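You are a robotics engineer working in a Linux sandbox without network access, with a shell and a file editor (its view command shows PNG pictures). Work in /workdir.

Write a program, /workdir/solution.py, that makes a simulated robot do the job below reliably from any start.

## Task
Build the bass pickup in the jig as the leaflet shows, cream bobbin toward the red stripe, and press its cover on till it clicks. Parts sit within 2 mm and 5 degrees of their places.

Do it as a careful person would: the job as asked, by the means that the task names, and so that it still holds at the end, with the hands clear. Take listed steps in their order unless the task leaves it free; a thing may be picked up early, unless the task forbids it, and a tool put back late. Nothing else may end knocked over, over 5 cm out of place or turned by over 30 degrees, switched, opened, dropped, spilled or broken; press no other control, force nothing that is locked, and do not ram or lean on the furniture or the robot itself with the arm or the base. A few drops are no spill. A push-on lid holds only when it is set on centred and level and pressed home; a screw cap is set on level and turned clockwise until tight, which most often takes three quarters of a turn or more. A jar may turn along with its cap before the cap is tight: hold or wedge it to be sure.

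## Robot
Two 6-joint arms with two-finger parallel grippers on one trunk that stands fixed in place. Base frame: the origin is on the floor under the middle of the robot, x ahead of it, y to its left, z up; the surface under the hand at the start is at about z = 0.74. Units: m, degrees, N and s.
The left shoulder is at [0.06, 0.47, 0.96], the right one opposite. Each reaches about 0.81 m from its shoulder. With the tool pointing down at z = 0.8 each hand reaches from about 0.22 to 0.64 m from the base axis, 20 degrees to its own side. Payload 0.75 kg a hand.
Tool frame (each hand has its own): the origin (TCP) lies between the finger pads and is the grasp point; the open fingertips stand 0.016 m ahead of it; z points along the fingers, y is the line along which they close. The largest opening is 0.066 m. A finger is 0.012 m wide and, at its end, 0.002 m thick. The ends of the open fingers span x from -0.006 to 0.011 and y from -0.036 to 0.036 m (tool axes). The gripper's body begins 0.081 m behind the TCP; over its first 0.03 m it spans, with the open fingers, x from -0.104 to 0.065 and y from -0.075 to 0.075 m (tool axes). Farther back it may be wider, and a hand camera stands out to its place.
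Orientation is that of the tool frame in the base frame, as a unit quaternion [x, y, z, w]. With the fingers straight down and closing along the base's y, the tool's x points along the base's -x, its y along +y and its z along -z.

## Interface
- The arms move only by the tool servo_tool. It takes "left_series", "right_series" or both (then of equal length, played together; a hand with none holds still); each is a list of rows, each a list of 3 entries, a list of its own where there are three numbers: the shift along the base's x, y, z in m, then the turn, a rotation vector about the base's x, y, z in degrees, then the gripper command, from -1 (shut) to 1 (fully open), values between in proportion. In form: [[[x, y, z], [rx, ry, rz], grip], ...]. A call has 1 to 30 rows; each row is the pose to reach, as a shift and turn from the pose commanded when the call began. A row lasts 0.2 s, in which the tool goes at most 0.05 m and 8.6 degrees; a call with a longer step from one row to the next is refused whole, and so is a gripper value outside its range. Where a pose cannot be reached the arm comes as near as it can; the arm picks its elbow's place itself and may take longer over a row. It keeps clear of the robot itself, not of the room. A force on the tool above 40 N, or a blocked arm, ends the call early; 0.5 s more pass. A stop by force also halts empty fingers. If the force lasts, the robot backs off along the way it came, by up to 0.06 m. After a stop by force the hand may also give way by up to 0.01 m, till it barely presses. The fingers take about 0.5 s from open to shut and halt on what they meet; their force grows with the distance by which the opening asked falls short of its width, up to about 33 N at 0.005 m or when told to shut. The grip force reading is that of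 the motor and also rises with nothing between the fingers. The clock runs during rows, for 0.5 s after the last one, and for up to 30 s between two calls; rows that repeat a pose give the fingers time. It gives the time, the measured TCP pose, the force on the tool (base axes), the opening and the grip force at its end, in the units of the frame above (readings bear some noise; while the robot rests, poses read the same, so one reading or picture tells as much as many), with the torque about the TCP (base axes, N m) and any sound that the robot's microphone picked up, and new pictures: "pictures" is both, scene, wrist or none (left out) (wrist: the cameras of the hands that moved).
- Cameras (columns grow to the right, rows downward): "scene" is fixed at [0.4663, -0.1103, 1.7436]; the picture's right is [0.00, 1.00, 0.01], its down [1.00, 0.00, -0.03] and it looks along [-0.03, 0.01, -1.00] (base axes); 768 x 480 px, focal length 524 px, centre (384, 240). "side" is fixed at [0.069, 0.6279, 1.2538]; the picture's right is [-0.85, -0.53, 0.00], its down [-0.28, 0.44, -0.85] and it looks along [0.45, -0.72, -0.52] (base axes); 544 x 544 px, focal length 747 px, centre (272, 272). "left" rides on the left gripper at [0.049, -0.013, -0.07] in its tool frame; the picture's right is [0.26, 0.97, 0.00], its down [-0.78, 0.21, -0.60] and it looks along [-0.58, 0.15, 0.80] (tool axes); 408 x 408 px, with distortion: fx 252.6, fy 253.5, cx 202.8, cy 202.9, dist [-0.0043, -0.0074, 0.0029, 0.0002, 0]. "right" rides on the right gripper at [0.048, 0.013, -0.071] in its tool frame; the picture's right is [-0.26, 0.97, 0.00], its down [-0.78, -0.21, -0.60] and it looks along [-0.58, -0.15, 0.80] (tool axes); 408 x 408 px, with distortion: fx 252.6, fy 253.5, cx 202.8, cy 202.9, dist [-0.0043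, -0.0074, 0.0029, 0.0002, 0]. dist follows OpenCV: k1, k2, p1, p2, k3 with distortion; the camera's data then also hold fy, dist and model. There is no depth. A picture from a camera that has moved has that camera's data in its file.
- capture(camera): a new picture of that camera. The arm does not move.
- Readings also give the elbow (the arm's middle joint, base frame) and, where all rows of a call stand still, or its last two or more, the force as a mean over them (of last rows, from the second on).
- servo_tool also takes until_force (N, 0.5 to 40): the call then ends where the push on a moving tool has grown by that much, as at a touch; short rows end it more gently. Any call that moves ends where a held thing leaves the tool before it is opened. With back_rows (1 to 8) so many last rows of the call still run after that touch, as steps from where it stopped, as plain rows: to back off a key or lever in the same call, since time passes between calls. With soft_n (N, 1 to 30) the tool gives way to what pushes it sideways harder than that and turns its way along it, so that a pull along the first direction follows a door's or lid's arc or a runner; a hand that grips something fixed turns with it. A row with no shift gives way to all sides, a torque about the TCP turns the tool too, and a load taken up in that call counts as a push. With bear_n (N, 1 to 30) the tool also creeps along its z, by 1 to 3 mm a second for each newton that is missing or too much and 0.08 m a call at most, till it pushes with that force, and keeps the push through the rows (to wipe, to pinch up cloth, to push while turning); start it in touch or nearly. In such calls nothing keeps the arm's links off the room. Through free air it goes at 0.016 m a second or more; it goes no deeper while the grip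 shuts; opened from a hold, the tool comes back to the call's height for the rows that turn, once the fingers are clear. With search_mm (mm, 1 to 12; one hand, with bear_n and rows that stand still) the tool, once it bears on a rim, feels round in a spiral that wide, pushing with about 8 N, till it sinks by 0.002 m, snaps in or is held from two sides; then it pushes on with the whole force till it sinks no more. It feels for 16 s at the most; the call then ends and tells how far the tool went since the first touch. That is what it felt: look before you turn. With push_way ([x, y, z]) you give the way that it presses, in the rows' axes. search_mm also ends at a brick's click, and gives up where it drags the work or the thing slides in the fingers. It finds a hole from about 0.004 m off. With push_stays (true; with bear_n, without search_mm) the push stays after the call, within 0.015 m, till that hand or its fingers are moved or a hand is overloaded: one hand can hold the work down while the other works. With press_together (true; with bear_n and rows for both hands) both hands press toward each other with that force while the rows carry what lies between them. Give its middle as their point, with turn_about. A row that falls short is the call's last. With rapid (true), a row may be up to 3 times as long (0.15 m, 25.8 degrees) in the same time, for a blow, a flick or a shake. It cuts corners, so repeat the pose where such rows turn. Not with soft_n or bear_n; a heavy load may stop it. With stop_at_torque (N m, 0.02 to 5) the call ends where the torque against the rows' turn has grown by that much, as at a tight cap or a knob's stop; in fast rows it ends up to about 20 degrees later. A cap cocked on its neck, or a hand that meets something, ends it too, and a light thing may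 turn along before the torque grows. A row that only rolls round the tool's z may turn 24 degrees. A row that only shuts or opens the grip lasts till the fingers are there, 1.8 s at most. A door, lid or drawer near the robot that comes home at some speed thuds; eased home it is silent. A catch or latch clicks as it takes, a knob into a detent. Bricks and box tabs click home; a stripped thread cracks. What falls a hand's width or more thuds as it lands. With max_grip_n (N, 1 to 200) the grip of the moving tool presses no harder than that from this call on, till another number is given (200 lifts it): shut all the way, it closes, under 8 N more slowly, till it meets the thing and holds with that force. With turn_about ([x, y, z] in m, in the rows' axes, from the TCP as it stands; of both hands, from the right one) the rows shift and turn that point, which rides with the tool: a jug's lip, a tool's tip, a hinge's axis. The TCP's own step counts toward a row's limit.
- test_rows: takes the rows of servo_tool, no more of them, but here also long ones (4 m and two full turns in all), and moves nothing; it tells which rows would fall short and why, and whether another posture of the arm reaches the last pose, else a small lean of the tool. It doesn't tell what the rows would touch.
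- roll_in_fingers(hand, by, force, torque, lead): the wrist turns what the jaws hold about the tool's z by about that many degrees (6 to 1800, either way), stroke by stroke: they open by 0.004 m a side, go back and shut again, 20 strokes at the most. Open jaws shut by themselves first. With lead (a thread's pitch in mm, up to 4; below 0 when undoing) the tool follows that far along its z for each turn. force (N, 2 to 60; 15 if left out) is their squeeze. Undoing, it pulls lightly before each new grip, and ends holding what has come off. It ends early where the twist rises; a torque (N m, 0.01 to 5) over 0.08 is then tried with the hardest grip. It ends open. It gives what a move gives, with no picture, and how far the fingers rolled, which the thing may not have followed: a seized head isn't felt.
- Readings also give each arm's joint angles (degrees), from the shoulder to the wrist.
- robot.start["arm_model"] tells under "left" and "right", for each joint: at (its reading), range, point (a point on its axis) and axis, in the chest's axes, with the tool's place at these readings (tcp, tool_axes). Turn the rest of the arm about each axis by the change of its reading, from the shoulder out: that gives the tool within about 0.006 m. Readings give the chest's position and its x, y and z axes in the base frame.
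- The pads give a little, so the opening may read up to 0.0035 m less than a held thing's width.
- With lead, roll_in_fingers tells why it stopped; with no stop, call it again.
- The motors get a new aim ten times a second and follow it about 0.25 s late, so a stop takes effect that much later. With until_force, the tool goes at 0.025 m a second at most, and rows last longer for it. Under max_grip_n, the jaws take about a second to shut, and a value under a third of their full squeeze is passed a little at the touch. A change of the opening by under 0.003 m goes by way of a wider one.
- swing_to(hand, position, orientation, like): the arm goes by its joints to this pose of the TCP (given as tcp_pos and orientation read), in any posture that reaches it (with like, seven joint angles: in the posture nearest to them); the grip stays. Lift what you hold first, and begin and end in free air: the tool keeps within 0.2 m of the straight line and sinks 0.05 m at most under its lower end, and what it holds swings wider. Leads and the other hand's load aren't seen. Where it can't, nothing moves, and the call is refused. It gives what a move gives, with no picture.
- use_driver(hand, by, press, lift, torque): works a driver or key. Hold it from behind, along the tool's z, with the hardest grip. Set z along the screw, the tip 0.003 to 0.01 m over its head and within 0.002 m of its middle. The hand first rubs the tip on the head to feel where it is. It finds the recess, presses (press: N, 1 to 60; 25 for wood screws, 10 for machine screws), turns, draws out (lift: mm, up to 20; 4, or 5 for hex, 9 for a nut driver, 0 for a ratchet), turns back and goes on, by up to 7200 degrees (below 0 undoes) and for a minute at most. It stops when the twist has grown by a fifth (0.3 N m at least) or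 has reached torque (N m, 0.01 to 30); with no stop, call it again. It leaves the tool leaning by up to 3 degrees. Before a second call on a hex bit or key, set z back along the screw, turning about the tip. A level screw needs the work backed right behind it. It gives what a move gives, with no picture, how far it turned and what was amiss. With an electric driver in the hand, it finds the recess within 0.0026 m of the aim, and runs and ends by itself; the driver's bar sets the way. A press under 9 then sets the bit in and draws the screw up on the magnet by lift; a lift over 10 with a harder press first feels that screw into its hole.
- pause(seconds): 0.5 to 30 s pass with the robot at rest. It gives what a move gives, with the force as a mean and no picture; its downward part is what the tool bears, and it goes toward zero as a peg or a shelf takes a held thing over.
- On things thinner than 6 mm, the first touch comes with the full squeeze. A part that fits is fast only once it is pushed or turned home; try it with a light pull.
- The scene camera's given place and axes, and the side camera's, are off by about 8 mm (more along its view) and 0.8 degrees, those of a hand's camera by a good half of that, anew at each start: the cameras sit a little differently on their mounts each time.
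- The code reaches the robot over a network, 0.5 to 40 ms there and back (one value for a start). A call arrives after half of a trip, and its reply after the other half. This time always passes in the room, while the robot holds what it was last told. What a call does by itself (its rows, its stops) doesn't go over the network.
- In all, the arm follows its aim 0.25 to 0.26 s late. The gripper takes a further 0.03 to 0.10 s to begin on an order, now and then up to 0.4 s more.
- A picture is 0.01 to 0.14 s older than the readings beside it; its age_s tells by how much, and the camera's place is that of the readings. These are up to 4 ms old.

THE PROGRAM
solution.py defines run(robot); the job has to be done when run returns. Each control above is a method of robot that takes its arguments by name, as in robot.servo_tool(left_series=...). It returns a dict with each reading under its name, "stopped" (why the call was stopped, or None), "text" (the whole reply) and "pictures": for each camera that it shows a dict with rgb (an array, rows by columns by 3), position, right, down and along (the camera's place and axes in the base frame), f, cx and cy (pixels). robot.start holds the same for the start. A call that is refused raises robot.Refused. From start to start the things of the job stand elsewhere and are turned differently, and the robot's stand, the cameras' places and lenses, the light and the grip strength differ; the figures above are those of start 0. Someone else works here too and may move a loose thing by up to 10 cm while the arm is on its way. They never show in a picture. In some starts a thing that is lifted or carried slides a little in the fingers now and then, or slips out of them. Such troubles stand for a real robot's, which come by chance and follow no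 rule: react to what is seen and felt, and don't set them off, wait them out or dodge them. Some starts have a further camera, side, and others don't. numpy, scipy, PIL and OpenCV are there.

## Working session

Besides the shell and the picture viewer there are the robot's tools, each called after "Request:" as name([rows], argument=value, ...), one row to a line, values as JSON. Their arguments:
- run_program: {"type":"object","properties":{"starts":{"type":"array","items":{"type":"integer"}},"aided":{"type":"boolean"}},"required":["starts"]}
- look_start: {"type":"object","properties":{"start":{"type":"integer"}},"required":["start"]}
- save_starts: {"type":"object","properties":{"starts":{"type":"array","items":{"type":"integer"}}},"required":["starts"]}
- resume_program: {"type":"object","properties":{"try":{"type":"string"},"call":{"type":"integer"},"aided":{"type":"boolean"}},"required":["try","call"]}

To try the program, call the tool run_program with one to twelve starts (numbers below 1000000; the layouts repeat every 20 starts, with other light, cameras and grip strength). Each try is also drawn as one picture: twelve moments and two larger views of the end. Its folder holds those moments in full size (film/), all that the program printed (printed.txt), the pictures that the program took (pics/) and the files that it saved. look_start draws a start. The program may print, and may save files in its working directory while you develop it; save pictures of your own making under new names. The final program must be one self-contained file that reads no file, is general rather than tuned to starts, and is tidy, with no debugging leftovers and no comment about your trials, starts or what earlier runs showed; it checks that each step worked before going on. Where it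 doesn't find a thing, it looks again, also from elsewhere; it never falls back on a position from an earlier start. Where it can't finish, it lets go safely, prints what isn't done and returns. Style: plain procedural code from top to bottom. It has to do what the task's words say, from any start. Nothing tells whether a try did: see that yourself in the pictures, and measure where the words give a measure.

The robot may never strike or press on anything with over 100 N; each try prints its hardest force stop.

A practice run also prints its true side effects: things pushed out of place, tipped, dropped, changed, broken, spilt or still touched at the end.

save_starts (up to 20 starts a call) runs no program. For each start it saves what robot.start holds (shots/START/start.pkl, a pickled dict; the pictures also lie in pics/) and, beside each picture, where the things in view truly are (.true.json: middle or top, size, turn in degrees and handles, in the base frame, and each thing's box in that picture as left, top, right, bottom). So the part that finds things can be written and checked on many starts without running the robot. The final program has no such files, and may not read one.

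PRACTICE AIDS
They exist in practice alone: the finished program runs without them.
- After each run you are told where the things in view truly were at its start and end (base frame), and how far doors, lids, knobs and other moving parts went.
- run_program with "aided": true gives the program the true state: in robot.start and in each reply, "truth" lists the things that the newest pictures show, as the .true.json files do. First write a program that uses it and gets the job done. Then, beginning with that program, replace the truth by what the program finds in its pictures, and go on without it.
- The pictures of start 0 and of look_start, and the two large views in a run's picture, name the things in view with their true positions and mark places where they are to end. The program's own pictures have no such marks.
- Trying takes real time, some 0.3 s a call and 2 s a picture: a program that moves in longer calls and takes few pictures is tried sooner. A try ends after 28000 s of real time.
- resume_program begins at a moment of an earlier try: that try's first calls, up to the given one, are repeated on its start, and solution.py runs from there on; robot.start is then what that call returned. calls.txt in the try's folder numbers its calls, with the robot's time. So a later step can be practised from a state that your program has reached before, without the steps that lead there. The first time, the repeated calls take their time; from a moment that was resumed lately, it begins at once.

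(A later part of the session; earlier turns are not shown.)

```bash
cd /workdir && wc -l src/*.py && cat src/a_geom.py src/b_arm.py src/c_shapes.py
```

```text
   71 src/a_geom.py
   47 src/b_arm.py
  126 src/c_shapes.py
  134 src/d_vision.py
  114 src/e_survey.py
  183 src/f_motion.py
  170 src/g_look.py
  112 src/h_plan.py
  137 src/i_handle.py
   27 src/j_main.py
 1121 total
"""Builds the bass pickup in its jig and presses the cover on.

The scene camera tells roughly where things lie. The hand cameras measure them closely, by fitting
edge models, and also calibrate the arms. Lengths are in mm and angles in degrees, except at the
robot's interface. A pose is a 4 x 4 matrix; a thing's origin is the middle of its underside.
"""
from types import SimpleNamespace

import cv2
import numpy as np
from scipy.optimize import least_squares
from scipy.spatial.transform import Rotation

inv = np.linalg.inv
norm = np.linalg.norm


# ---------------------------------------------------------------- poses

def shift(x=0.0, y=0.0, z=0.0):
    M = np.eye(4)
    M[:3, 3] = x, y, z
    return M


def spin(axis, angle):
    """Turn about the x (0), y (1) or z (2) axis."""
    M = np.eye(4)
    a, b = (axis + 1) % 3, (axis + 2) % 3
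    M[a, a] = M[b, b] = np.cos(np.radians(angle))
    M[b, a] = np.sin(np.radians(angle))
    M[a, b] = -M[b, a]
    return M


def flat(x, y, z, yaw=0.0):
    return shift(x, y, z) @ spin(2, yaw)


def yaw_of(M):
    return np.degrees(np.arctan2(M[1, 0], M[0, 0]))


def tilt_of(M):
    return np.degrees(np.arccos(np.clip(M[2, 2], -1, 1)))


def from_six(six):
    M = shift(*six[:3])
    M[:3, :3] = cv2.Rodrigues(np.radians(np.asarray(six[3:6], float)))[0]
    return M


def to_six(M):
    return np.r_[M[:3, 3], Rotation.from_matrix(M[:3, :3]).as_rotvec(degrees=True)]


def gap(goal, now):
    """Shift and turn, in base axes, that lead from one pose to another."""
    return np.r_[goal[:3, 3] - now[:3, 3], to_six(goal @ inv(now))[3:]]


def moved(M, six):
    """The pose shifted, and turned about its own origin, in base axes."""
    return shift(*M[:3, 3]) @ from_six(six) @ shift(*-M[:3, 3]) @ M


def apply(M, points):
    return np.asarray(points) @ M[:3, :3].T + M[:3, 3]


# ---------------------------------------------------------------- the arms' geometry

SIDE = {"right": 1, "left": -1}
UPPER_ARM, ELBOW_BEND, FOREARM, HAND = 305.85, 11.227, 300.0, 199.7
JOINT_AXES = (2, 1, 1, 2, 1, 2)
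LINKS = (shift(), shift(59.55, 0, 300), shift(z=FOREARM), shift(), shift(), shift(z=HAND))
LINK_MASSES = ((1, (15, 0, 200), 0.8), (2, (0, 0, 180), 0.7), (5, (0, 0, 85), 0.8))
JOINT_LOW = np.array([-170, -100, 17, -170, 12, -171])
JOINT_HIGH = np.array([170, 67, 170, 170, 122, 171])


def shoulder(hand):
    return np.array([60.0, -470.0 * SIDE[hand], 960.0])


def link_frames(hand, joints):
    """The frame after each joint and, last, the tool's. Joints turn the same way in both arms."""
    frames, M = [], shift(*shoulder(hand))
    for axis, angle, link in zip(JOINT_AXES, joints, LINKS):
        frames.append(M @ spin(axis, angle))
        M = frames[-1] @ link
    return frames + [M]


def joints_for(hand, tool):
    """Joint angles for a tool pose; beyond reach the elbow comes out straight."""
    wrist = tool[:3, 3] - HAND * tool[:3, 2] - shoulder(hand)
    span = min(norm(wrist), UPPER_ARM + FOREARM - 1e-6)
    heading = np.degrees(np.arctan2(wrist[1], wrist[0]))
    bend = np.degrees(np.arccos((span ** 2 - UPPER_ARM ** 2 - FOREARM ** 2) / (2 * UPPER_ARM * FOREARM)))
    lean = np.degrees(np.arccos(wrist[2] / norm(wrist))
                      - np.arccos((span ** 2 + UPPER_ARM ** 2 - FOREARM ** 2) / (2 * UPPER_ARM * span)))
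    M = spin(1, -lean - bend) @ spin(2, -heading) @ tool
    rolls = np.degrees([np.arctan2(M[1, 2], M[0, 2]), np.arctan2(M[2, 1], -M[2, 0])])
    return np.array([heading, lean - ELBOW_BEND, bend + ELBOW_BEND, rolls[0], tilt_of(M), rolls[1]])


def gravity_torques(hand, joints):
    frames, torques = link_frames(hand, joints), np.zeros(6)
    for link, middle, mass in LINK_MASSES:
        for joint in range(1, link + 1):
            lever = apply(frames[link], middle) - frames[joint][:3, 3]
            axis = frames[joint][:3, JOINT_AXES[joint]]
            torques[joint] += 0.00981 * mass * (axis[1] * lever[0] - axis[0] * lever[1])
    return torques


# ---------------------------------------------------------------- what the things look like

TABLE = 740.0
EDGE_NOISE = 0.6

# An edge sample holds its place, its direction (inside to the left), its tone (weights of red, green
# and blue by which the inside exceeds the outside) and the slopes of view at which it shows.
ALWAYS, FACING, AVERTED = (-np.inf, np.inf), (0, np.inf), (-np.inf, 0)
LIGHT, DARK, RED, WHITE, GREEN = (0, 1, 0), (-0.3, -0.7, 0), (0.7, -1, 0), (-0.3, 0, 1), (-1, 0.8, 0)


def line(start, end, tone, when=ALWAYS, pitch=3.0, trim=1.0):
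    way = np.subtract(end, start)
    length = norm(way)
    steps = np.linspace(trim, length - trim, max(2, int(length / pitch)))[:, None]
    return np.c_[start + steps * way / length, np.tile([*way / length, *tone, *when], (len(steps), 1))]


def oblong(x, y, z, length, width, tone, when=ALWAYS, pitch=3.0, trim=1.0):
    """Four lines: the -x end, the -y side, the +x end and the +y side."""
    corners = [(x + a * length / 2, y + b * width / 2, z) for a, b in ((-1, -1), (1, -1), (1, 1), (-1, 1))]
    return [line(corners[i - 1], corners[i], tone, when, pitch, trim) for i in range(4)]


def arc(x, y, z, diameter, tone, count=12, start=0, end=360, when=ALWAYS):
    a = np.radians(start + (np.arange(count) + 0.5) / count * (end - start))
    return np.c_[x + np.cos(a) * diameter / 2, y + np.sin(a) * diameter / 2, z + 0 * a,
                 -np.sin(a), np.cos(a), 0 * a, np.tile([*tone, *when], (count, 1))]


def jig_edges():
    edges = oblong(0, 0, 16.8, 169.4, 89.4, LIGHT, pitch=5, trim=4)[:3]
    edges += oblong(0, 40.45, 16.8, 99.7, 8.45, RED, trim=2)[:3]
    edges += [line((x, 44.7, 16.8), (x - 34.7, 44.7, 16.8), LIGHT, pitch=5, trim=4) for x in (84.7, -50)]
    for end in (-1, 1):
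        edges += oblong(55.35 * end, 0, 21.35, 5.7, 40.4, WHITE, AVERTED, trim=1.8)
        for y in (-29, 29):
            edges += oblong(40 * end, y, 21.35, 20.35, 5.5, WHITE, AVERTED, trim=1.8)
    return edges


def holder_edges():
    holes = [arc(32.05 * i, y, 12.3, 10.4, DARK, 10) for i in range(-2, 3) for y in (-18, 18)]
    return oblong(0, 0, 12.3, 166.4, 72.3, LIGHT, pitch=5, trim=3) + holes


def rack_edges():
    return oblong(0, 0, 6, 180, 80, LIGHT) + oblong(0, 30, 14, 180, 8, LIGHT) + oblong(0, -30, 14, 180, 8, LIGHT)


def plate_edges():
    return (oblong(0, 0, 0.2, 101.6, 48.8, GREEN, FACING) + oblong(0, 0, 1.4, 101.6, 48.8, GREEN, AVERTED)[1::2]
            + oblong(0, 0, 1.4, 101.6, 48.8, GREEN, (-0.35, 0))[::2]
            + oblong(0, 0, 7.5, 96.4, 44, GREEN, (-np.inf, -0.55))[::2])


def bobbin_edges(length, width, tone, hole_tone):
    edges = oblong(0, 0, 12.3, length, width, tone, trim=6.4)
    edges += [arc(17 * i, 0, 12.3, 9.4, hole_tone) for i in range(-2, 3)]
    edges += [arc(x, 0, 12.3, 3.0, hole_tone, 6) for x in (-43.5, 43.5)]
    for i, (a, b) in enumerate(((1, 1), (-1, 1), (-1, -1), (1, -1))):
        edges.append(arc(a * (length / 2 - 6.4), b * (width / 2 - 6.4), 12.3, 12.8, tone, 4, 90 * i, 90 * i + 90))
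    return edges


def strip_edges(length, width, tone):
    return oblong(0, 0, 5.6, length, width, tone, AVERTED, 2) + oblong(0, 0, 0.3, length, width, tone, FACING, 2)


def cover_edges():
    return oblong(0, 0, 19.9, 102.2, 49.2, (-0.5, 0, 1)) + oblong(0, 0, 19.9, 91.7, 39.1, (0.3, 0, -1))


def pole_edges(top_tone, side_tone):
    return [arc(0, 0, 22.5, 8.9, top_tone, 20), arc(0, 0, 1, 9.2, side_tone, 8, -70, 70, (0.05, np.inf)),
            line((0, 4.65, 1), (0, 4.65, 22), side_tone), line((0, -4.65, 22), (0, -4.65, 1), side_tone)]


def make_shape(size, edges, patches, solids=None, grip_height=0.0, is_round=False):
    """Patches are (colour, x, y, length, width, rim) as seen from above; solids are (x, y, length, width, height)."""
    return SimpleNamespace(size=np.array(size, float), edges=np.vstack(edges), patches=patches, round=is_round,
                           solids=solids or [(0, 0, *size)], grip_height=grip_height)


SHAPES = {
    "jig": make_shape((170, 90, 16.8), jig_edges(), [("wood", 0, 0, 168, 88, 0), ("red", 0, 41, 100, 9, 0)]),
    "holder": make_shape((166, 72, 12.3), holder_edges(), [("wood", 0, 0, 166, 72, 0)]),
    "rack": make_shape((180, 80, 10), rack_edges(), [("wood", 0, 0, 178, 78, 0)],
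                       [(0, 0, 180, 80, 6), (0, 30, 180, 8, 14), (0, -30, 180, 8, 14)]),
    "base plate": make_shape((101.6, 48.8, 7.5), plate_edges(), [("green", 0, 0, 102, 49, 0)], grip_height=0.2),
    "ferrite bar": make_shape((88, 12, 6), strip_edges(88.1, 11.8, (0, -1, 0.5)), [("grey", 0, 0, 88, 12, 0)],
                              grip_height=1.5),
    "spacer": make_shape((88, 4, 6), strip_edges(88.2, 4.1, WHITE), [("white", 0, 0, 88, 4, 0)], grip_height=1.5),
    "cream bobbin": make_shape((96, 21.5, 12.5), bobbin_edges(96.0, 21.8, (0, 0.7, 0.3), DARK),
                               [("cream", 0, 0, 94, 21, 0)], grip_height=8.0),
    "black bobbin": make_shape((96, 21.5, 12.5), bobbin_edges(95.6, 21.5, (-1, -0.4, 0.6), (0.5, -0.5, -1)),
                               [("grey", 0, 0, 94, 21, 0)], grip_height=8.0),
    "cover": make_shape((102, 49, 20), cover_edges(), [("metal", 0, 0, 102, 49, 5)], grip_height=9.0),
    "silver pole": make_shape((9.4, 9.4, 23), pole_edges((-0.4, 0, 1), (-0.5, -0.5, 0)), [], grip_height=11.0,
                              is_round=True),
    "gold pole": make_shape((9.4, 9.4, 23), pole_edges((0.3, 1, -0.6), (0.5, 0, -1)), [], grip_height=11.0,
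                            is_round=True),
}


def finger_shape(opening):
    edges = []
    for side in (1, -1):
        outline = [(x, side * (opening / 2 + y), z) for x, y, z in (
            (15.7, 17.5, -20), (8.45, 2, 15.9), (8.45, 0.05, 15.9), (-1.4, 0.05, 15.9), (-18.2, 4.73, -30))][::side]
        edges += [line(a, b, DARK, pitch=2, trim=0.7) for a, b in zip(outline, outline[1:])]
    return make_shape((0, 0, 0), edges, [])


def finger_hulls(opening):
    """Corners, in the tool's frame, of the four convex bodies that make up the fingers."""
    blade = [(8.5, 0, 16), (8.5, 2, 16), (-1.4, 0, 16), (-1.4, 2, 16), (21, 6, -45), (21, 28.5, -45),
             (-36, 9.5, -78), (-36, 42, -78)]
    root = [(x, y, z) for x, z in ((24, -43), (31.5, -50), (35, -64), (-20, -64)) for y in (6.5, 36)]
    return [(np.array(body) + (0, opening / 2, 0)) * (1, side, 1) for body in (blade, root) for side in (1, -1)]


def box_corners(x, y, length, width, height):
    return np.array([(x + a * length, y + b * width, z) for a in (-0.5, 0.5) for b in (-0.5, 0.5) for z in (0, height)])
```

```bash
cd /workdir && cat src/d_vision.py src/e_survey.py
```

```text
# ---------------------------------------------------------------- fitting edge models to pictures

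def make_view(picture):
    """A picture made ready for measuring. Its pose is the camera's, as given with the picture."""
    u, _, v = np.linalg.svd(np.stack([picture["right"], picture["down"], picture["along"]], 1))
    given = shift(*np.array(picture["position"]) * 1000)
    given[:3, :3] = u @ v
    image = cv2.GaussianBlur(np.asarray(picture["rgb"], np.float32), (0, 0), 0.7)
    return SimpleNamespace(lens=picture, image=image, given=given, pose=given,
                           hidden=np.zeros(image.shape[:2], np.uint8))


def pixels(view, points):
    """Where points, given in the camera's frame, show in the picture."""
    lens = view.lens
    depth = np.maximum(points[..., 2], 1.0)
    x, y = points[..., 0] / depth, points[..., 1] / depth
    if lens.get("dist") is not None:
        k1, k2, p1, p2, k3 = lens["dist"]
        r = np.minimum(x * x + y * y, 3)
        s = 1 + r * (k1 + r * (k2 + r * k3))
        x, y = (x * s + 2 * p1 * x * y + p2 * (r + 2 * x * x),
                y * s + p1 * (r + 2 * y * y) + 2 * p2 * x * y)
    return np.stack([lens["f"] * x + lens["cx"], lens.get("fy", lens["f"]) * y + lens["cy"]], -1) - 0.5


def sample(image, uv):
    grid = uv.astype(np.float32)
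    return cv2.remap(image, grid, None, cv2.INTER_LINEAR, borderMode=cv2.BORDER_REPLICATE)


def in_sight(view, uv):
    rows, columns = view.hidden.shape
    u, v = np.rint(uv[..., 0]).astype(int), np.rint(uv[..., 1]).astype(int)
    inside = (u > 3) & (u < columns - 4) & (v > 3) & (v < rows - 4)
    return inside & (view.hidden[v * inside, u * inside] == 0)


def behind(view, hulls, margin=4):
    """The view with all hidden that these convex bodies (corners in the camera's frame) cover."""
    hidden = view.hidden.copy()
    for corners in hulls:
        outline = cv2.convexHull(np.rint(np.clip(pixels(view, corners), -9000, 9000)).astype(np.int32))
        cv2.fillConvexPoly(hidden, outline, 1)
        cv2.polylines(hidden, [outline], True, 1, 2 * margin)
    return SimpleNamespace(**{**vars(view), "hidden": hidden})


def showing_edges(shape, M):
    """The edge samples of a shape that show, at pose M in the camera's frame."""
    edges, eye = shape.edges, inv(M)[:3, 3]
    if shape.round:
        facing = spin(2, np.degrees(np.arctan2(eye[1], eye[0])))
        edges = np.c_[apply(facing, edges[:, :3]), apply(facing, edges[:, 3:6]), edges[:, 6:]]
        edges = edges[(edges[:, 5] == 0) | (norm(eye[:2]) > 2 * shape.size[0])]
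    ray = eye - edges[:, :3]
    slope = (ray[:, 0] * edges[:, 4] - ray[:, 1] * edges[:, 3]) / np.maximum(ray[:, 2], 1)
    return edges[(slope >= edges[:, 9]) & (slope < edges[:, 10])]


def edge_pixels(view, edges, M):
    """The samples' places in the picture and their outward normals."""
    uv = pixels(view, apply(M, edges[:, :3]))
    along = pixels(view, apply(M, edges[:, :3] + 0.1 * edges[:, 3:6])) - uv
    return uv, np.c_[-along[:, 1], along[:, 0]] / (norm(along, axis=1)[:, None] + 1e-9)


def seek_edges(view, edges, M, reach):
    """Looks across each sample for a step of its tone: where, which way, whether seen, whether found."""
    uv, normal = edge_pixels(view, edges, M)
    steps = np.arange(-reach - 1, reach + 1.01, 0.5)
    across = uv[:, None] + steps[None, :, None] * normal[:, None]
    along = np.c_[-normal[:, 1], normal[:, 0]][:, None]
    profile = sum(sample(view.image, across + k * along) for k in (-1.5, -0.5, 0.5, 1.5)) / 4
    level = cv2.blur(profile, (13, 1), borderType=cv2.BORDER_REPLICATE)[:, 1:-1] + 25
    fall = ((profile[:, :-2] - profile[:, 2:]) / level * edges[:, None, 6:9]).sum(2)
    before, at, after = fall[:, :-2], fall[:, 1:-1], fall[:, 2:]
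    peaks = at * (at >= before) * (at > after)
    best = np.arange(len(uv)), np.argmax(peaks * np.exp(-0.5 * (steps[2:-2] / reach) ** 2), 1)
    offset = steps[2:-2][best[1]] + 0.25 * (before - after)[best] / np.minimum((before - 2 * at + after)[best], -1e-9)
    seen = in_sight(view, uv)
    found = seen & (peaks[best] > 0.02)
    return uv + (offset * found)[:, None] * normal, normal, seen, found


def pixel_slopes(view, points, normal, M):
    """How far the points move along their normals for each small shift and turn of the shape."""
    motions = [np.tile(axis, (len(points), 1)) for axis in np.eye(3)]
    motions += [np.radians(np.cross(axis, points)) for axis in np.eye(3)]
    change = pixels(view, apply(M, points + 0.01 * np.array(motions))) - pixels(view, apply(M, points))
    return (change * normal).sum(2).T / 0.01


def fit(view, shape, guess, doubt, reaches=(6, 4, 2.5, 2.5)):
    """Fits a shape's pose in the camera's frame. Doubt is how far off the guess may be, in its own axes."""
    prior = np.diag(1 / np.square(doubt)) if np.ndim(doubt) == 1 else inv(doubt)
    six = np.zeros(6)
    result = SimpleNamespace(pose=guess, seen=0, found=0, share=0.0, weight=np.zeros((6, 6)))
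    for reach in reaches:
        edges = showing_edges(shape, result.pose)
        spots, normal, seen, found = seek_edges(view, edges, result.pose, reach)
        points, spots, normal = edges[found, :3], spots[found], normal[found]
        slopes = pixel_slopes(view, points, normal, result.pose)
        for spread in (reach, reach / 2, reach / 4, reach / 5, reach / 5):
            miss = ((spots - pixels(view, apply(result.pose, points))) * normal).sum(1)
            weighted = slopes.T / (1 + (miss / spread) ** 2) ** 2 / EDGE_NOISE ** 2
            result.weight = weighted @ slopes
            six = six + np.linalg.solve(result.weight + prior, weighted @ miss - prior @ six)
            result.pose = guess @ from_six(six)
        result.seen, result.found = seen.sum(), (abs(miss) < 0.8).sum()
        result.share = result.found / (result.seen + 3)
    return result


def sweep(view, shape, guess, radius, yaws=(0,)):
    """The pose, in the plane of the guess and within the radius, at which the edges match best."""
    blurred = cv2.GaussianBlur(np.log(view.image + 25), (0, 0), 1.3)
    usable = np.pad(1 - view.hidden[1:-1, 1:-1], 1)[..., None]
    rise_u, rise_v = (cv2.Sobel(blurred, -1, a, 1 - a) / 8 * usable for a in (1, 0))
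    ticks = np.linspace(-radius, radius, 2 * min(int(radius * view.lens["f"] / norm(guess[:3, 3]) / 2), 30) + 3)
    offsets = np.array([(x, y, 0) for x in ticks for y in ticks])
    best, best_score = guess, -np.inf
    for yaw in yaws:
        M = guess @ spin(2, yaw)
        edges = showing_edges(shape, M)
        normal = edge_pixels(view, edges, M)[1]
        uv = pixels(view, apply(M, offsets[:, None] + edges[:, :3]))
        rise = ((sample(rise_u, uv) * normal[:, :1] + sample(rise_v, uv) * normal[:, 1:]) * edges[:, 6:9]).sum(2)
        score = np.tanh(-rise / 0.05).mean(1)
        if score.max() > best_score:
            best, best_score = M @ shift(*offsets[score.argmax()]), score.max()
    return best


# ---------------------------------------------------------------- finding things anywhere on the table

MAP_STEP = 2.0
MAP = np.stack(np.meshgrid(np.arange(210, 750, MAP_STEP), np.arange(-580, 540, MAP_STEP), indexing="ij"), -1)

# Ranges of (brightness, green over red, blue over green), as logarithms against the table's colour.
COLOURS = {
    "table": ((-0.9, -0.07, -0.07), (0.25, 0.08, 0.08)),
    "wood": ((0.15, -0.03, -0.3), (0.8, 0.16, -0.06)),
    "red": ((-1.2, -2.0, -0.3), (0.4, -0.5, 0.6)),
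    "green": ((-1.2, 0.55, -0.3), (0.1, 1.2, 0.1)),
    "grey": ((-1.6, 0.14, 0.1), (-0.1, 0.4, 0.45)),
    "white": ((0.3, 0.12, 0.06), (1.4, 0.4, 0.4)),
    "cream": ((0.5, 0.15, -0.08), (1.3, 0.35, 0.12)),
    "metal": ((0.15, 0.12, 0.1), (1.5, 0.45, 0.45)),
}


def top_view(view, height):
    """The picture as a map from above, true at this height above the table, and what of it is in sight."""
    uv = pixels(view, apply(inv(view.pose), np.dstack([MAP, np.full(MAP.shape[:2], TABLE + height)])))
    seen = in_sight(view, uv)
    logs = np.log(sample(view.image, uv) + 10)
    middle = seen & (abs(MAP - (440, -30)) < (160, 330)).all(2)
    logs -= np.median(logs[middle if middle.any() else seen], 0)
    return np.dstack([logs.mean(2), logs[..., 1] - logs[..., 0], logs[..., 2] - logs[..., 1]]), seen


def colour_map(top, colour):
    (low, high), (tones, seen) = COLOURS[colour], top
    beyond = np.maximum(np.maximum(low - tones, tones - high), 0) / (0.2, 0.07, 0.07)
    return (np.clip(1 - norm(beyond, axis=2), 0, 1) * seen).astype(np.float32)


def outside(points, M, x, y, length, width):
    """How far points of the plane lie outside a rectangle; negative within it."""
    local = (points - M[:2, 3]) @ spin(2, yaw_of(M))[:2, :2] - (x, y)
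    return np.maximum(abs(local[..., 0]) - length / 2, abs(local[..., 1]) - width / 2)


def peaks_of(scores, count, spacing):
    scores, found = scores.copy(), []
    for _ in range(count):
        index = np.unravel_index(scores.argmax(), scores.shape)
        found.append((index, scores[index]))
        scores[norm(MAP - MAP[index], axis=2) < spacing] = -9
    return found


def spot_parts(view, kind, free):
    """The best places for a shape, by its colours and edges, in the free part of the map, as (score, pose)."""
    shape = SHAPES[kind]
    floor = 14 if kind in ("ferrite bar", "spacer") else 0
    top = top_view(view, floor + shape.size[2])
    ticks = np.arange(-int(shape.size[0] * 0.3) - 6, int(shape.size[0] * 0.3) + 7) * MAP_STEP
    grid = np.stack(np.meshgrid(ticks, ticks, indexing="ij"), -1)
    yaws = np.arange(0, 360, 6) if kind == "jig" else np.arange(0, 180, 3 if kind == "spacer" else 5)
    scores = np.zeros((len(yaws), *MAP.shape[:2]), np.float32)
    for colour, x, y, length, width, rim in shape.patches:
        shade = colour_map(top, colour)
        for score, yaw in zip(scores, yaws):
            depth = outside(grid, spin(2, yaw), x, y, length, width)
            depth = np.maximum(depth, -rim - depth) if rim else depth
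            within, around = depth < 0, (depth > 2) & (depth < 9)
            kernel = within / within.sum() - 1.5 * around / around.sum()
            score += cv2.filter2D(shade, -1, kernel.astype(np.float32)) / len(shape.patches)
    spotted = []
    for index, score in peaks_of(scores.max(0) * free, 3, 22):
        guess = inv(view.pose) @ flat(*MAP[index], TABLE + floor, yaws[scores[:, index[0], index[1]].argmax()])
        match = fit(view, shape, guess, (3, 3, 0.1, 0.1, 0.1, 3), (3, 2, 2))
        if score > 0.15:
            spotted.append(((score + match.share) / 2, view.pose @ match.pose))
    return spotted


def spot_poles(view, kind, free):
    """Small bright spots of this metal amid bare table, in the free part of the map, as (score, pose)."""
    tones, seen = top = top_view(view, SHAPES["gold pole"].size[2])
    bare = colour_map(top, "table")
    ticks = np.arange(-7, 8) * MAP_STEP
    radius = np.hypot(*np.meshgrid(ticks, ticks))
    core, ring = ((mask / mask.sum()).astype(np.float32) for mask in (radius < 3.5, (radius > 8) & (radius < 14)))
    bare_around = cv2.filter2D(bare, -1, ring)
    excess = cv2.filter2D(tones, -1, core) - cv2.filter2D(tones * bare[..., None], -1, ring) / (bare_around[..., None] + 1e-3)
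    gleam = excess[..., 0] + np.clip(excess[..., 1], -1, 0.2) + np.minimum(abs(excess[..., 2]), 0.4)
    clear = cv2.erode((seen & free).astype(np.uint8), np.ones((3, 3)))
    scores = np.tanh(gleam / 0.6) * np.clip((bare_around - 0.4) / 0.25, 0, 1) * clear * (excess[..., 0] > -0.15)
    spotted = []
    for index, score in peaks_of(scores + 0.05 * gleam * (scores > 0), 16, 15):
        bright, _, blue = excess[index]
        if (blue > 0.1 * bright) == (kind == "silver pole"):
            spotted.append((score, flat(*MAP[index], TABLE)))
    return spotted


def largest_patch(mask):
    _, labels, stats, _ = cv2.connectedComponentsWithStats(cv2.morphologyEx(mask.astype(np.uint8), cv2.MORPH_OPEN, np.ones((5, 5))))
    return MAP[labels == 1 + stats[1:, cv2.CC_STAT_AREA].argmax()] if len(stats) > 1 else MAP[:0, 0]


def spot_surroundings(view):
    """The map's cells where parts can lie, the table's sides, and the standing leaflet's foot (x, both ends' y)."""
    top = top_view(view, 0)
    table = largest_patch((colour_map(top, "table") > 0.7) & (MAP[..., 0] > 290))
    sides = min(table[:, 1].min(), -450), max(table[:, 1].max(), 300)
    paper = largest_patch((colour_map(top, "metal") > 0.5) & (MAP[..., 0] > 560) & (abs(MAP[..., 1] + 50) < 380))
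    foot = np.percentile(paper[:, 0], 3) - 3 if len(paper) > 500 else MAP[-1, 0, 0]
    ends = paper[paper[:, 0] < foot + 16, 1] if len(paper) > 500 else np.array(sides)
    leaflet = foot, ends.min() - 5, ends.max() + 5
    x, y = MAP[..., 0], MAP[..., 1]
    ground = (x > 240) & (y > sides[0]) & (y < 480) & ~((x > foot - 6) & (y > leaflet[1]) & (y < leaflet[2]))
    return ground, sides, leaflet
```

```bash
cd /workdir && cat src/f_motion.py src/g_look.py
```

```text
# ---------------------------------------------------------------- moving the arms

cell = SimpleNamespace()

DOWN = spin(1, 180)
TIP = np.array([3.5, 0.0, 15.9])
WIDE = 66.0
TRAVEL_HEIGHT = TABLE + 85

# A joint rests while its command leads it by REST_LEAD, give or take its SLACK.
REST_LEAD = np.array([0.0, -1.15, -0.4, 0.0, 0.0, 0.0])
SLACK = np.array([0.14, 1.15, 0.55, 0.16, 0.29, 0.22])


class Trouble(Exception):
    """A step went wrong."""


def make_arm(hand):
    mount = {"right": (48.0, 12.8, -70.7, -25.63, -33.39, 100.81), "left": (48.0, -12.7, -71.6, -31.12, -23.96, 72.44)}
    return SimpleNamespace(hand=hand, mount=from_six(mount[hand]), offsets=np.zeros(6), base=np.zeros(3),
                           bias=np.zeros(6), sank=0.0, opening=WIDE, command=None, in_step=False, parked=False,
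                           held=None, hold=None)


def true_pose(arm, joints):
    return shift(*arm.base) @ link_frames(arm.hand, joints + arm.offsets)[-1]


def read_joints(arm, tool):
    """What the joints read when the tool truly is at this pose."""
    return joints_for(arm.hand, shift(*-arm.base) @ tool) - arm.offsets


def tip_of(tool):
    return apply(tool, TIP)


def note_reply(reply):
    cell.reply = reply
    for arm in cell.arms.values():
        read = shift(*np.array(reply[arm.hand + "_tcp_pos"]) * 1000)
        read[:3, :3] = Rotation.from_quat(reply[arm.hand + "_orientation"]).as_matrix()
        arm.joints = joints_for(arm.hand, read)
        arm.tool = true_pose(arm, arm.joints)
        arm.width = reply[arm.hand + "_width"] * 1000
    dbg_reply(reply)  #DBG


def lose_step(arm):
    """The robot's own command is no longer known: take it to be where the arm would rest."""
    arm.command, arm.in_step = link_frames(arm.hand, arm.joints + REST_LEAD)[-1], False


def play(arm, poses, **options):
    """Commands these poses (as the motors count), with rows between where a step is too long."""
    rows = [arm.command]
    for pose in poses:
        last, way = rows[-1], gap(pose, rows[-1])
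        count = int(max(norm(way[:3]) / 48, norm(way[3:]) / 8.3)) + 1
        rows += [moved(last, way * (i + 1) / count) for i in range(count)]
    for first in range(1, len(rows), 20):
        ways = [gap(row, arm.command) for row in rows[first:first + 20]]
        series = [[(way[:3] / 1000).tolist(), way[3:].tolist(), float(arm.opening / 33 - 1)] for way in ways]
        arm.command = rows[first:first + 20][-1]
        note_reply(cell.robot.servo_tool(**{arm.hand + "_series": series}, **options))
        if cell.reply["stopped"] or "out of reach" in cell.reply["text"]:
            lose_step(arm)
            raise Trouble(f"the {arm.hand} arm stopped: {cell.reply['stopped'] or 'out of reach'}")


def set_opening(arm, opening, **options):
    arm.opening = min(opening, WIDE)
    play(arm, [arm.command], **options)


def regain_step(arm):
    """An absolute move, in free air, after which the robot's command is known again."""
    try:
        note_reply(cell.robot.swing_to(hand=arm.hand, position=(arm.command[:3, 3] / 1000).tolist(),
                                       orientation=Rotation.from_matrix(arm.command[:3, :3]).as_quat().tolist(),
                                       like=list(cell.reply[arm.hand + "_joint angles"])))
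        arm.in_step = True
    except cell.robot.Refused:
        arm.in_step = False
        dbg_print("swing refused")  #DBG


def glide(arm, stops, pace=40.0):
    """Goes through true tool poses without feedback, each joint led by its slack."""
    poses, joints, height = [], arm.joints, tip_of(arm.tool)[2]
    arm.bias *= 0.5
    for stop in stops:
        way = read_joints(arm, stop) - joints
        span = gap(stop, true_pose(arm, joints))
        count = int(max(norm(span[:3]) / pace, norm(span[3:]) / 7, abs(way).max() / 9)) + 1
        lead = REST_LEAD + arm.bias + SLACK * np.clip(way / 0.2, -1, 1)
        for share in np.arange(1, count + 1) / count:
            between = joints + share * way
            dip = height + share * (tip_of(stop)[2] - height) - tip_of(true_pose(arm, between))[2]
            poses.append(shift(z=max(dip, 0)) @ link_frames(arm.hand, between + lead)[-1])
        joints, height = joints + way, tip_of(stop)[2]
    play(arm, poses)


def raised(tool, height=TRAVEL_HEIGHT):
    return shift(z=max(height - tip_of(tool)[2], 0)) @ tool


def travel(arm, goal):
    """Up, across and down to a pose, with the other arm out of the way."""
    for other in cell.arms.values():
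        if other is not arm:
            park(other)
    arm.parked = False
    cross(arm, goal)


def cross(arm, goal):
    stops = [raised(arm.tool)] if tip_of(arm.tool)[2] < TRAVEL_HEIGHT - 10 else []
    if not arm.in_step:
        glide(arm, stops)
        regain_step(arm)
        stops = []
    if tip_of(goal)[2] < TRAVEL_HEIGHT - 10:
        stops.append(raised(goal))
    glide(arm, stops + [goal])


def park(arm):
    if not arm.parked:
        side = SIDE[arm.hand]
        cross(arm, flat(255, -400 * side, TABLE + 240, 0) @ DOWN)
        arm.parked = True


def tip_slopes(arm):
    """How the fingertips shift and turn for a degree of each joint."""
    frames = link_frames(arm.hand, arm.joints + arm.offsets)
    axes = [frame[:3, axis] for frame, axis in zip(frames, JOINT_AXES)]
    return np.array([np.r_[np.radians(np.cross(axis, tip_of(frames[-1]) - frame[:3, 3])), axis]
                     for frame, axis in zip(frames, axes)]).T


def tip_error(arm, goal):
    return gap(goal @ shift(*TIP), arm.tool @ shift(*TIP))


def steer(arm, goal, push=0.6):
    """One step of feedback toward a true tool pose. The shoulder bears down by push degrees at most.

    The shoulder and elbow stick too much for small corrections, so the other joints make those.
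    """
    step = read_joints(arm, goal) - arm.joints
    active = np.array([True, not -0.1 < step[1] < 0.02, abs(step[2]) > 0.25, True, True, True])
    if abs(step).max() < 2:
        weights = np.array([1, 1, 0.3, 0.5, 0.5, 0.7])
        slopes, error = tip_slopes(arm) * weights[:, None] * active, tip_error(arm, goal) * weights
        step = np.linalg.solve(slopes.T @ slopes + 0.01 * np.eye(6), slopes.T @ error)
    lead = REST_LEAD + arm.bias + SLACK * np.clip(step / 0.08, -1, 1) + step
    lead[1] = min(lead[1] + 0.45 * (not active[1]), push + max(arm.sank, 0))
    before = arm.joints
    play(arm, [link_frames(arm.hand, before + lead)[-1]])
    arm.sank = arm.joints[1] - before[1]
    arm.bias = np.clip(arm.bias + 0.6 * np.clip(before + step - arm.joints, -0.3, 0.3), -1.0, 1.0)
    dbg_steer(arm, goal, step, lead, before)  #DBG
    return tip_error(arm, goal)


def sideways(error, half_length):
    return np.hypot(norm(error[:2]), np.radians(error[5]) * half_length)


def settle(arm, goal, within, half_length=10.0, tries=10):
    """Steers in free air till the fingertips, and the ends of what they hold, are this near."""
    error = tip_error(arm, goal)
    for _ in range(tries):
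        if sideways(error, half_length) < within and abs(error[2]) < max(2 * within, 0.8) and norm(error[3:5]) < 1 + within:
            return True
        error = steer(arm, goal, push=3.0)
    return False


# ---------------------------------------------------------------- looking and calibrating

COUNTS = {"jig": 1, "holder": 1, "cover": 1, "base plate": 1, "rack": 1, "cream bobbin": 1, "spacer": 2,
          "ferrite bar": 1, "black bobbin": 1, "silver pole": 5, "gold pole": 5}


def things_of(kind):
    return [thing for thing in cell.things if thing.kind == kind]


def hull_of(thing):
    return apply(thing.pose, box_corners(0, 0, *thing.shape.size))


def hand_view(arm):
    note_reply(cell.robot.capture(camera=arm.hand))
    view = make_view(cell.reply["pictures"][arm.hand])
    view.pose, view.joints = arm.tool @ arm.mount, arm.joints
    return behind(view, [apply(inv(arm.mount), hull) for hull in finger_hulls(arm.width)])


def scene_view():
    for arm in cell.arms.values():
        park(arm)
    note_reply(cell.robot.capture(camera="scene"))
    view = make_view(cell.reply["pictures"]["scene"])
    view.pose = cell.scene_error @ view.given
    return view


def strain(hand, tool):
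    """How awkward a tool pose is for an arm; infinite where it can't be reached."""
    joints = joints_for(hand, tool) - cell.arms[hand].offsets
    if (joints < JOINT_LOW).any() or (joints > JOINT_HIGH).any():
        return np.inf
    return max(50 - joints[2], 0) ** 2 / 150 + max(30 - joints[4], 0) ** 2 / 100


def vantages(arm, point, distance):
    """Reachable tool poses from which the hand's camera looks at a point, the steepest first."""
    poses = []
    for lean in (35, 20, 5):
        for yaw in range(-120, 121, 20):
            tool = spin(2, yaw) @ spin(1, lean) @ DOWN
            tool = shift(*point - apply(tool @ arm.mount, (0, -0.2 * distance, distance))) @ tool
            if strain(arm.hand, tool) < 2 and tip_of(tool)[2] > TRAVEL_HEIGHT and leaflet_room(tool) > 30:
                poses.append(tool)
    return poses


def survey(views):
    """Finds anew, in these views, all the things that aren't fixed, built in or held."""
    cell.things = [thing for thing in cell.things if thing.state != "loose"]
    for kind, count in COUNTS.items():
        shape, free = SHAPES[kind], cell.ground.copy()
        for thing in cell.things:
            if thing.state != "held" and (shape.round or thing.kind != "rack"):
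                free &= outside(MAP, thing.pose, 0, 0, *thing.shape.size[:2]) > 3
        missing = count - len(things_of(kind))
        spot = spot_poles if shape.round else spot_parts
        spotted = [entry for view in views for entry in spot(view, kind, free)] if missing else []
        for score, pose in sorted(spotted, key=lambda entry: -entry[0]):
            alone = all(outside(pose[:2, 3], thing.pose, 0, 0, *shape.size[:2]) > 9 for thing in things_of(kind))
            if score > 0.45 and alone and len(things_of(kind)) < count:
                cell.things.append(SimpleNamespace(kind=kind, shape=shape, pose=pose, state="loose", score=score))
    dbg_survey(views)  #DBG


def overviews():
    views = []
    for arm in cell.arms.values():
        for x, y in ((500, 280), (520, 50), (350, 40), (350, 260)):
            poses = vantages(arm, np.array([x, -y * SIDE[arm.hand], TABLE]), 290)
            if poses:
                travel(arm, min(poses, key=lambda tool: tilt_of(tool @ arm.mount @ DOWN) + norm(gap(tool, arm.tool)[3:]) / 8))
                views.append(hand_view(arm))
    return views


def look_around(kinds):
    """Surveys with the scene camera, and with the hands' too unless all of these kinds are plain to see."""
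    views = [scene_view()]
    survey(views)
    if any(sum(thing.score > 0.55 for thing in things_of(kind)) < COUNTS[kind] for kind in kinds):
        survey(views + overviews())


def find_fingers(arm, view):
    """Sets the camera's place on the hand by the open fingers' outline."""
    view, fingers = SimpleNamespace(**{**vars(view), "hidden": 0 * view.hidden}), finger_shape(arm.opening)
    guesses = [sweep(view, fingers, inv(arm.mount) @ shift(z=z), 12) for z in (-8, -4, 0, 4, 8)]
    match = max((fit(view, fingers, guess, (6, 6, 6, 0.6, 0.6, 0.6), (10, 6, 4, 2.5)) for guess in guesses),
                key=lambda match: match.found)
    dbg_fit("fingers", view, [(fingers, match.pose)], match)  #DBG
    if match.share > 0.6:
        arm.mount = inv(match.pose)
    return match.share > 0.6


def solve_calibration(sightings, marks):
    """Fits both arms' joint offsets, and the marks' places, to all that the hands' cameras saw of the marks."""
    arms = list(cell.arms.values())
    doubt = np.r_[([1.5, 1.5, 1.5, 3, 3, 3, 1, 1, 1.5]) * len(arms), [15, 15, 1] * len(marks)]

    def misses(values):
        for arm, own in zip(arms, values[:18].reshape(2, 9)):
            arm.offsets, arm.base = own[:6], own[6:]
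        for mark, (x, y, yaw) in zip(marks, values[18:].reshape(-1, 3)):
            mark.pose = mark.first_pose @ flat(x, y, 0, yaw)
        return np.concatenate([values / doubt] + [
            root @ to_six(inv(true_pose(arm, joints) @ arm.mount @ seen) @ mark.pose)
            for arm, joints, mark, seen, root in sightings])

    misses(least_squares(misses, np.zeros(len(doubt)), loss="soft_l1", f_scale=2.0, x_scale=doubt).x)
    for arm in arms:
        arm.tool = true_pose(arm, arm.joints)


def calibrate(scene):
    """Each hand looks at the jig and the holder from several sides; the scene camera is set right by them too."""
    marks, sightings = things_of("jig") + things_of("holder"), []
    for mark in marks:
        mark.first_pose, mark.state = flat(*mark.pose[:2, 3], TABLE, yaw_of(mark.pose)), "fixed"
    for arm in cell.arms.values():
        near = sorted(marks, key=lambda mark: norm(mark.pose[:3, 3] - shoulder(arm.hand)))
        used, mounts = [], []
        for mark in [near[0]] * 4 + [near[-1]] * 2:
            poses = vantages(arm, mark.pose[:3, 3], 205) or vantages(arm, mark.pose[:3, 3], 280)
            if not poses:
                continue
            spread = [min([norm(joints_for(arm.hand, tool) - joints) for joints in used] + [75])
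                      - 0.15 * norm(joints_for(arm.hand, tool) - arm.joints) for tool in poses]
            travel(arm, poses[np.argmax(spread)])
            used.append(arm.joints)
            view = hand_view(arm)
            if find_fingers(arm, view):
                mounts.append(to_six(arm.mount))
                arm.mount = from_six(np.median(mounts, 0))
            view = behind(view, [apply(inv(arm.mount), hull) for hull in finger_hulls(arm.width)])
            guess = inv(arm.tool @ arm.mount) @ mark.pose
            guesses = (sweep(view, mark.shape, guess @ shift(z=z), 45, range(-9, 10, 3)) for z in (0, -10, 10))
            for guess in guesses:
                match = fit(view, mark.shape, guess, (20, 20, 20, 6, 6, 6), (12, 8, 5, 3, 2.5))
                dbg_fit("cal", view, [(mark.shape, match.pose)], match)  #DBG
                if match.share > 0.65 and match.found > 70:
                    spread = inv(match.weight) + np.diag(np.square([0.3, 0.3, 0.3, 0.08, 0.08, 0.08]))
                    sightings.append((arm, view.joints, mark, match.pose, np.linalg.cholesky(inv(spread)).T))
                    solve_calibration(sightings, marks)
                    break
        if not mounts or sum(sighting[0] is arm for sighting in sightings) < 3:
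            raise Trouble(f"the {arm.hand} hand's camera couldn't be calibrated")
    guess = inv(scene.given) @ marks[0].first_pose
    match = fit(scene, joined(marks, marks[0].pose), guess, (8, 8, 8, 0.8, 0.8, 1), (4, 3, 2))
    cell.scene_error = marks[0].pose @ inv(scene.given @ match.pose)
    dbg_cal(sightings, marks, match)  #DBG


def joined(things, frame, view=None):
    """One shape of all these things' edges, in a frame; with a view, less what each later thing hides."""
    edges = []
    for i, thing in enumerate(things):
        own, M = thing.shape.edges, inv(frame) @ thing.pose
        if view is not None:
            rest = behind(view, [apply(inv(view.pose), hull_of(later)) for later in things[i + 1:]], 1)
            own = own[in_sight(rest, pixels(view, apply(inv(view.pose) @ thing.pose, own[:, :3])))]
        if not thing.shape.round:
            edges.append(np.c_[apply(M, own[:, :3]), own[:, 3:6] @ M[:3, :3].T, own[:, 6:]])
    return make_shape((0, 0, 0), edges, [])
```

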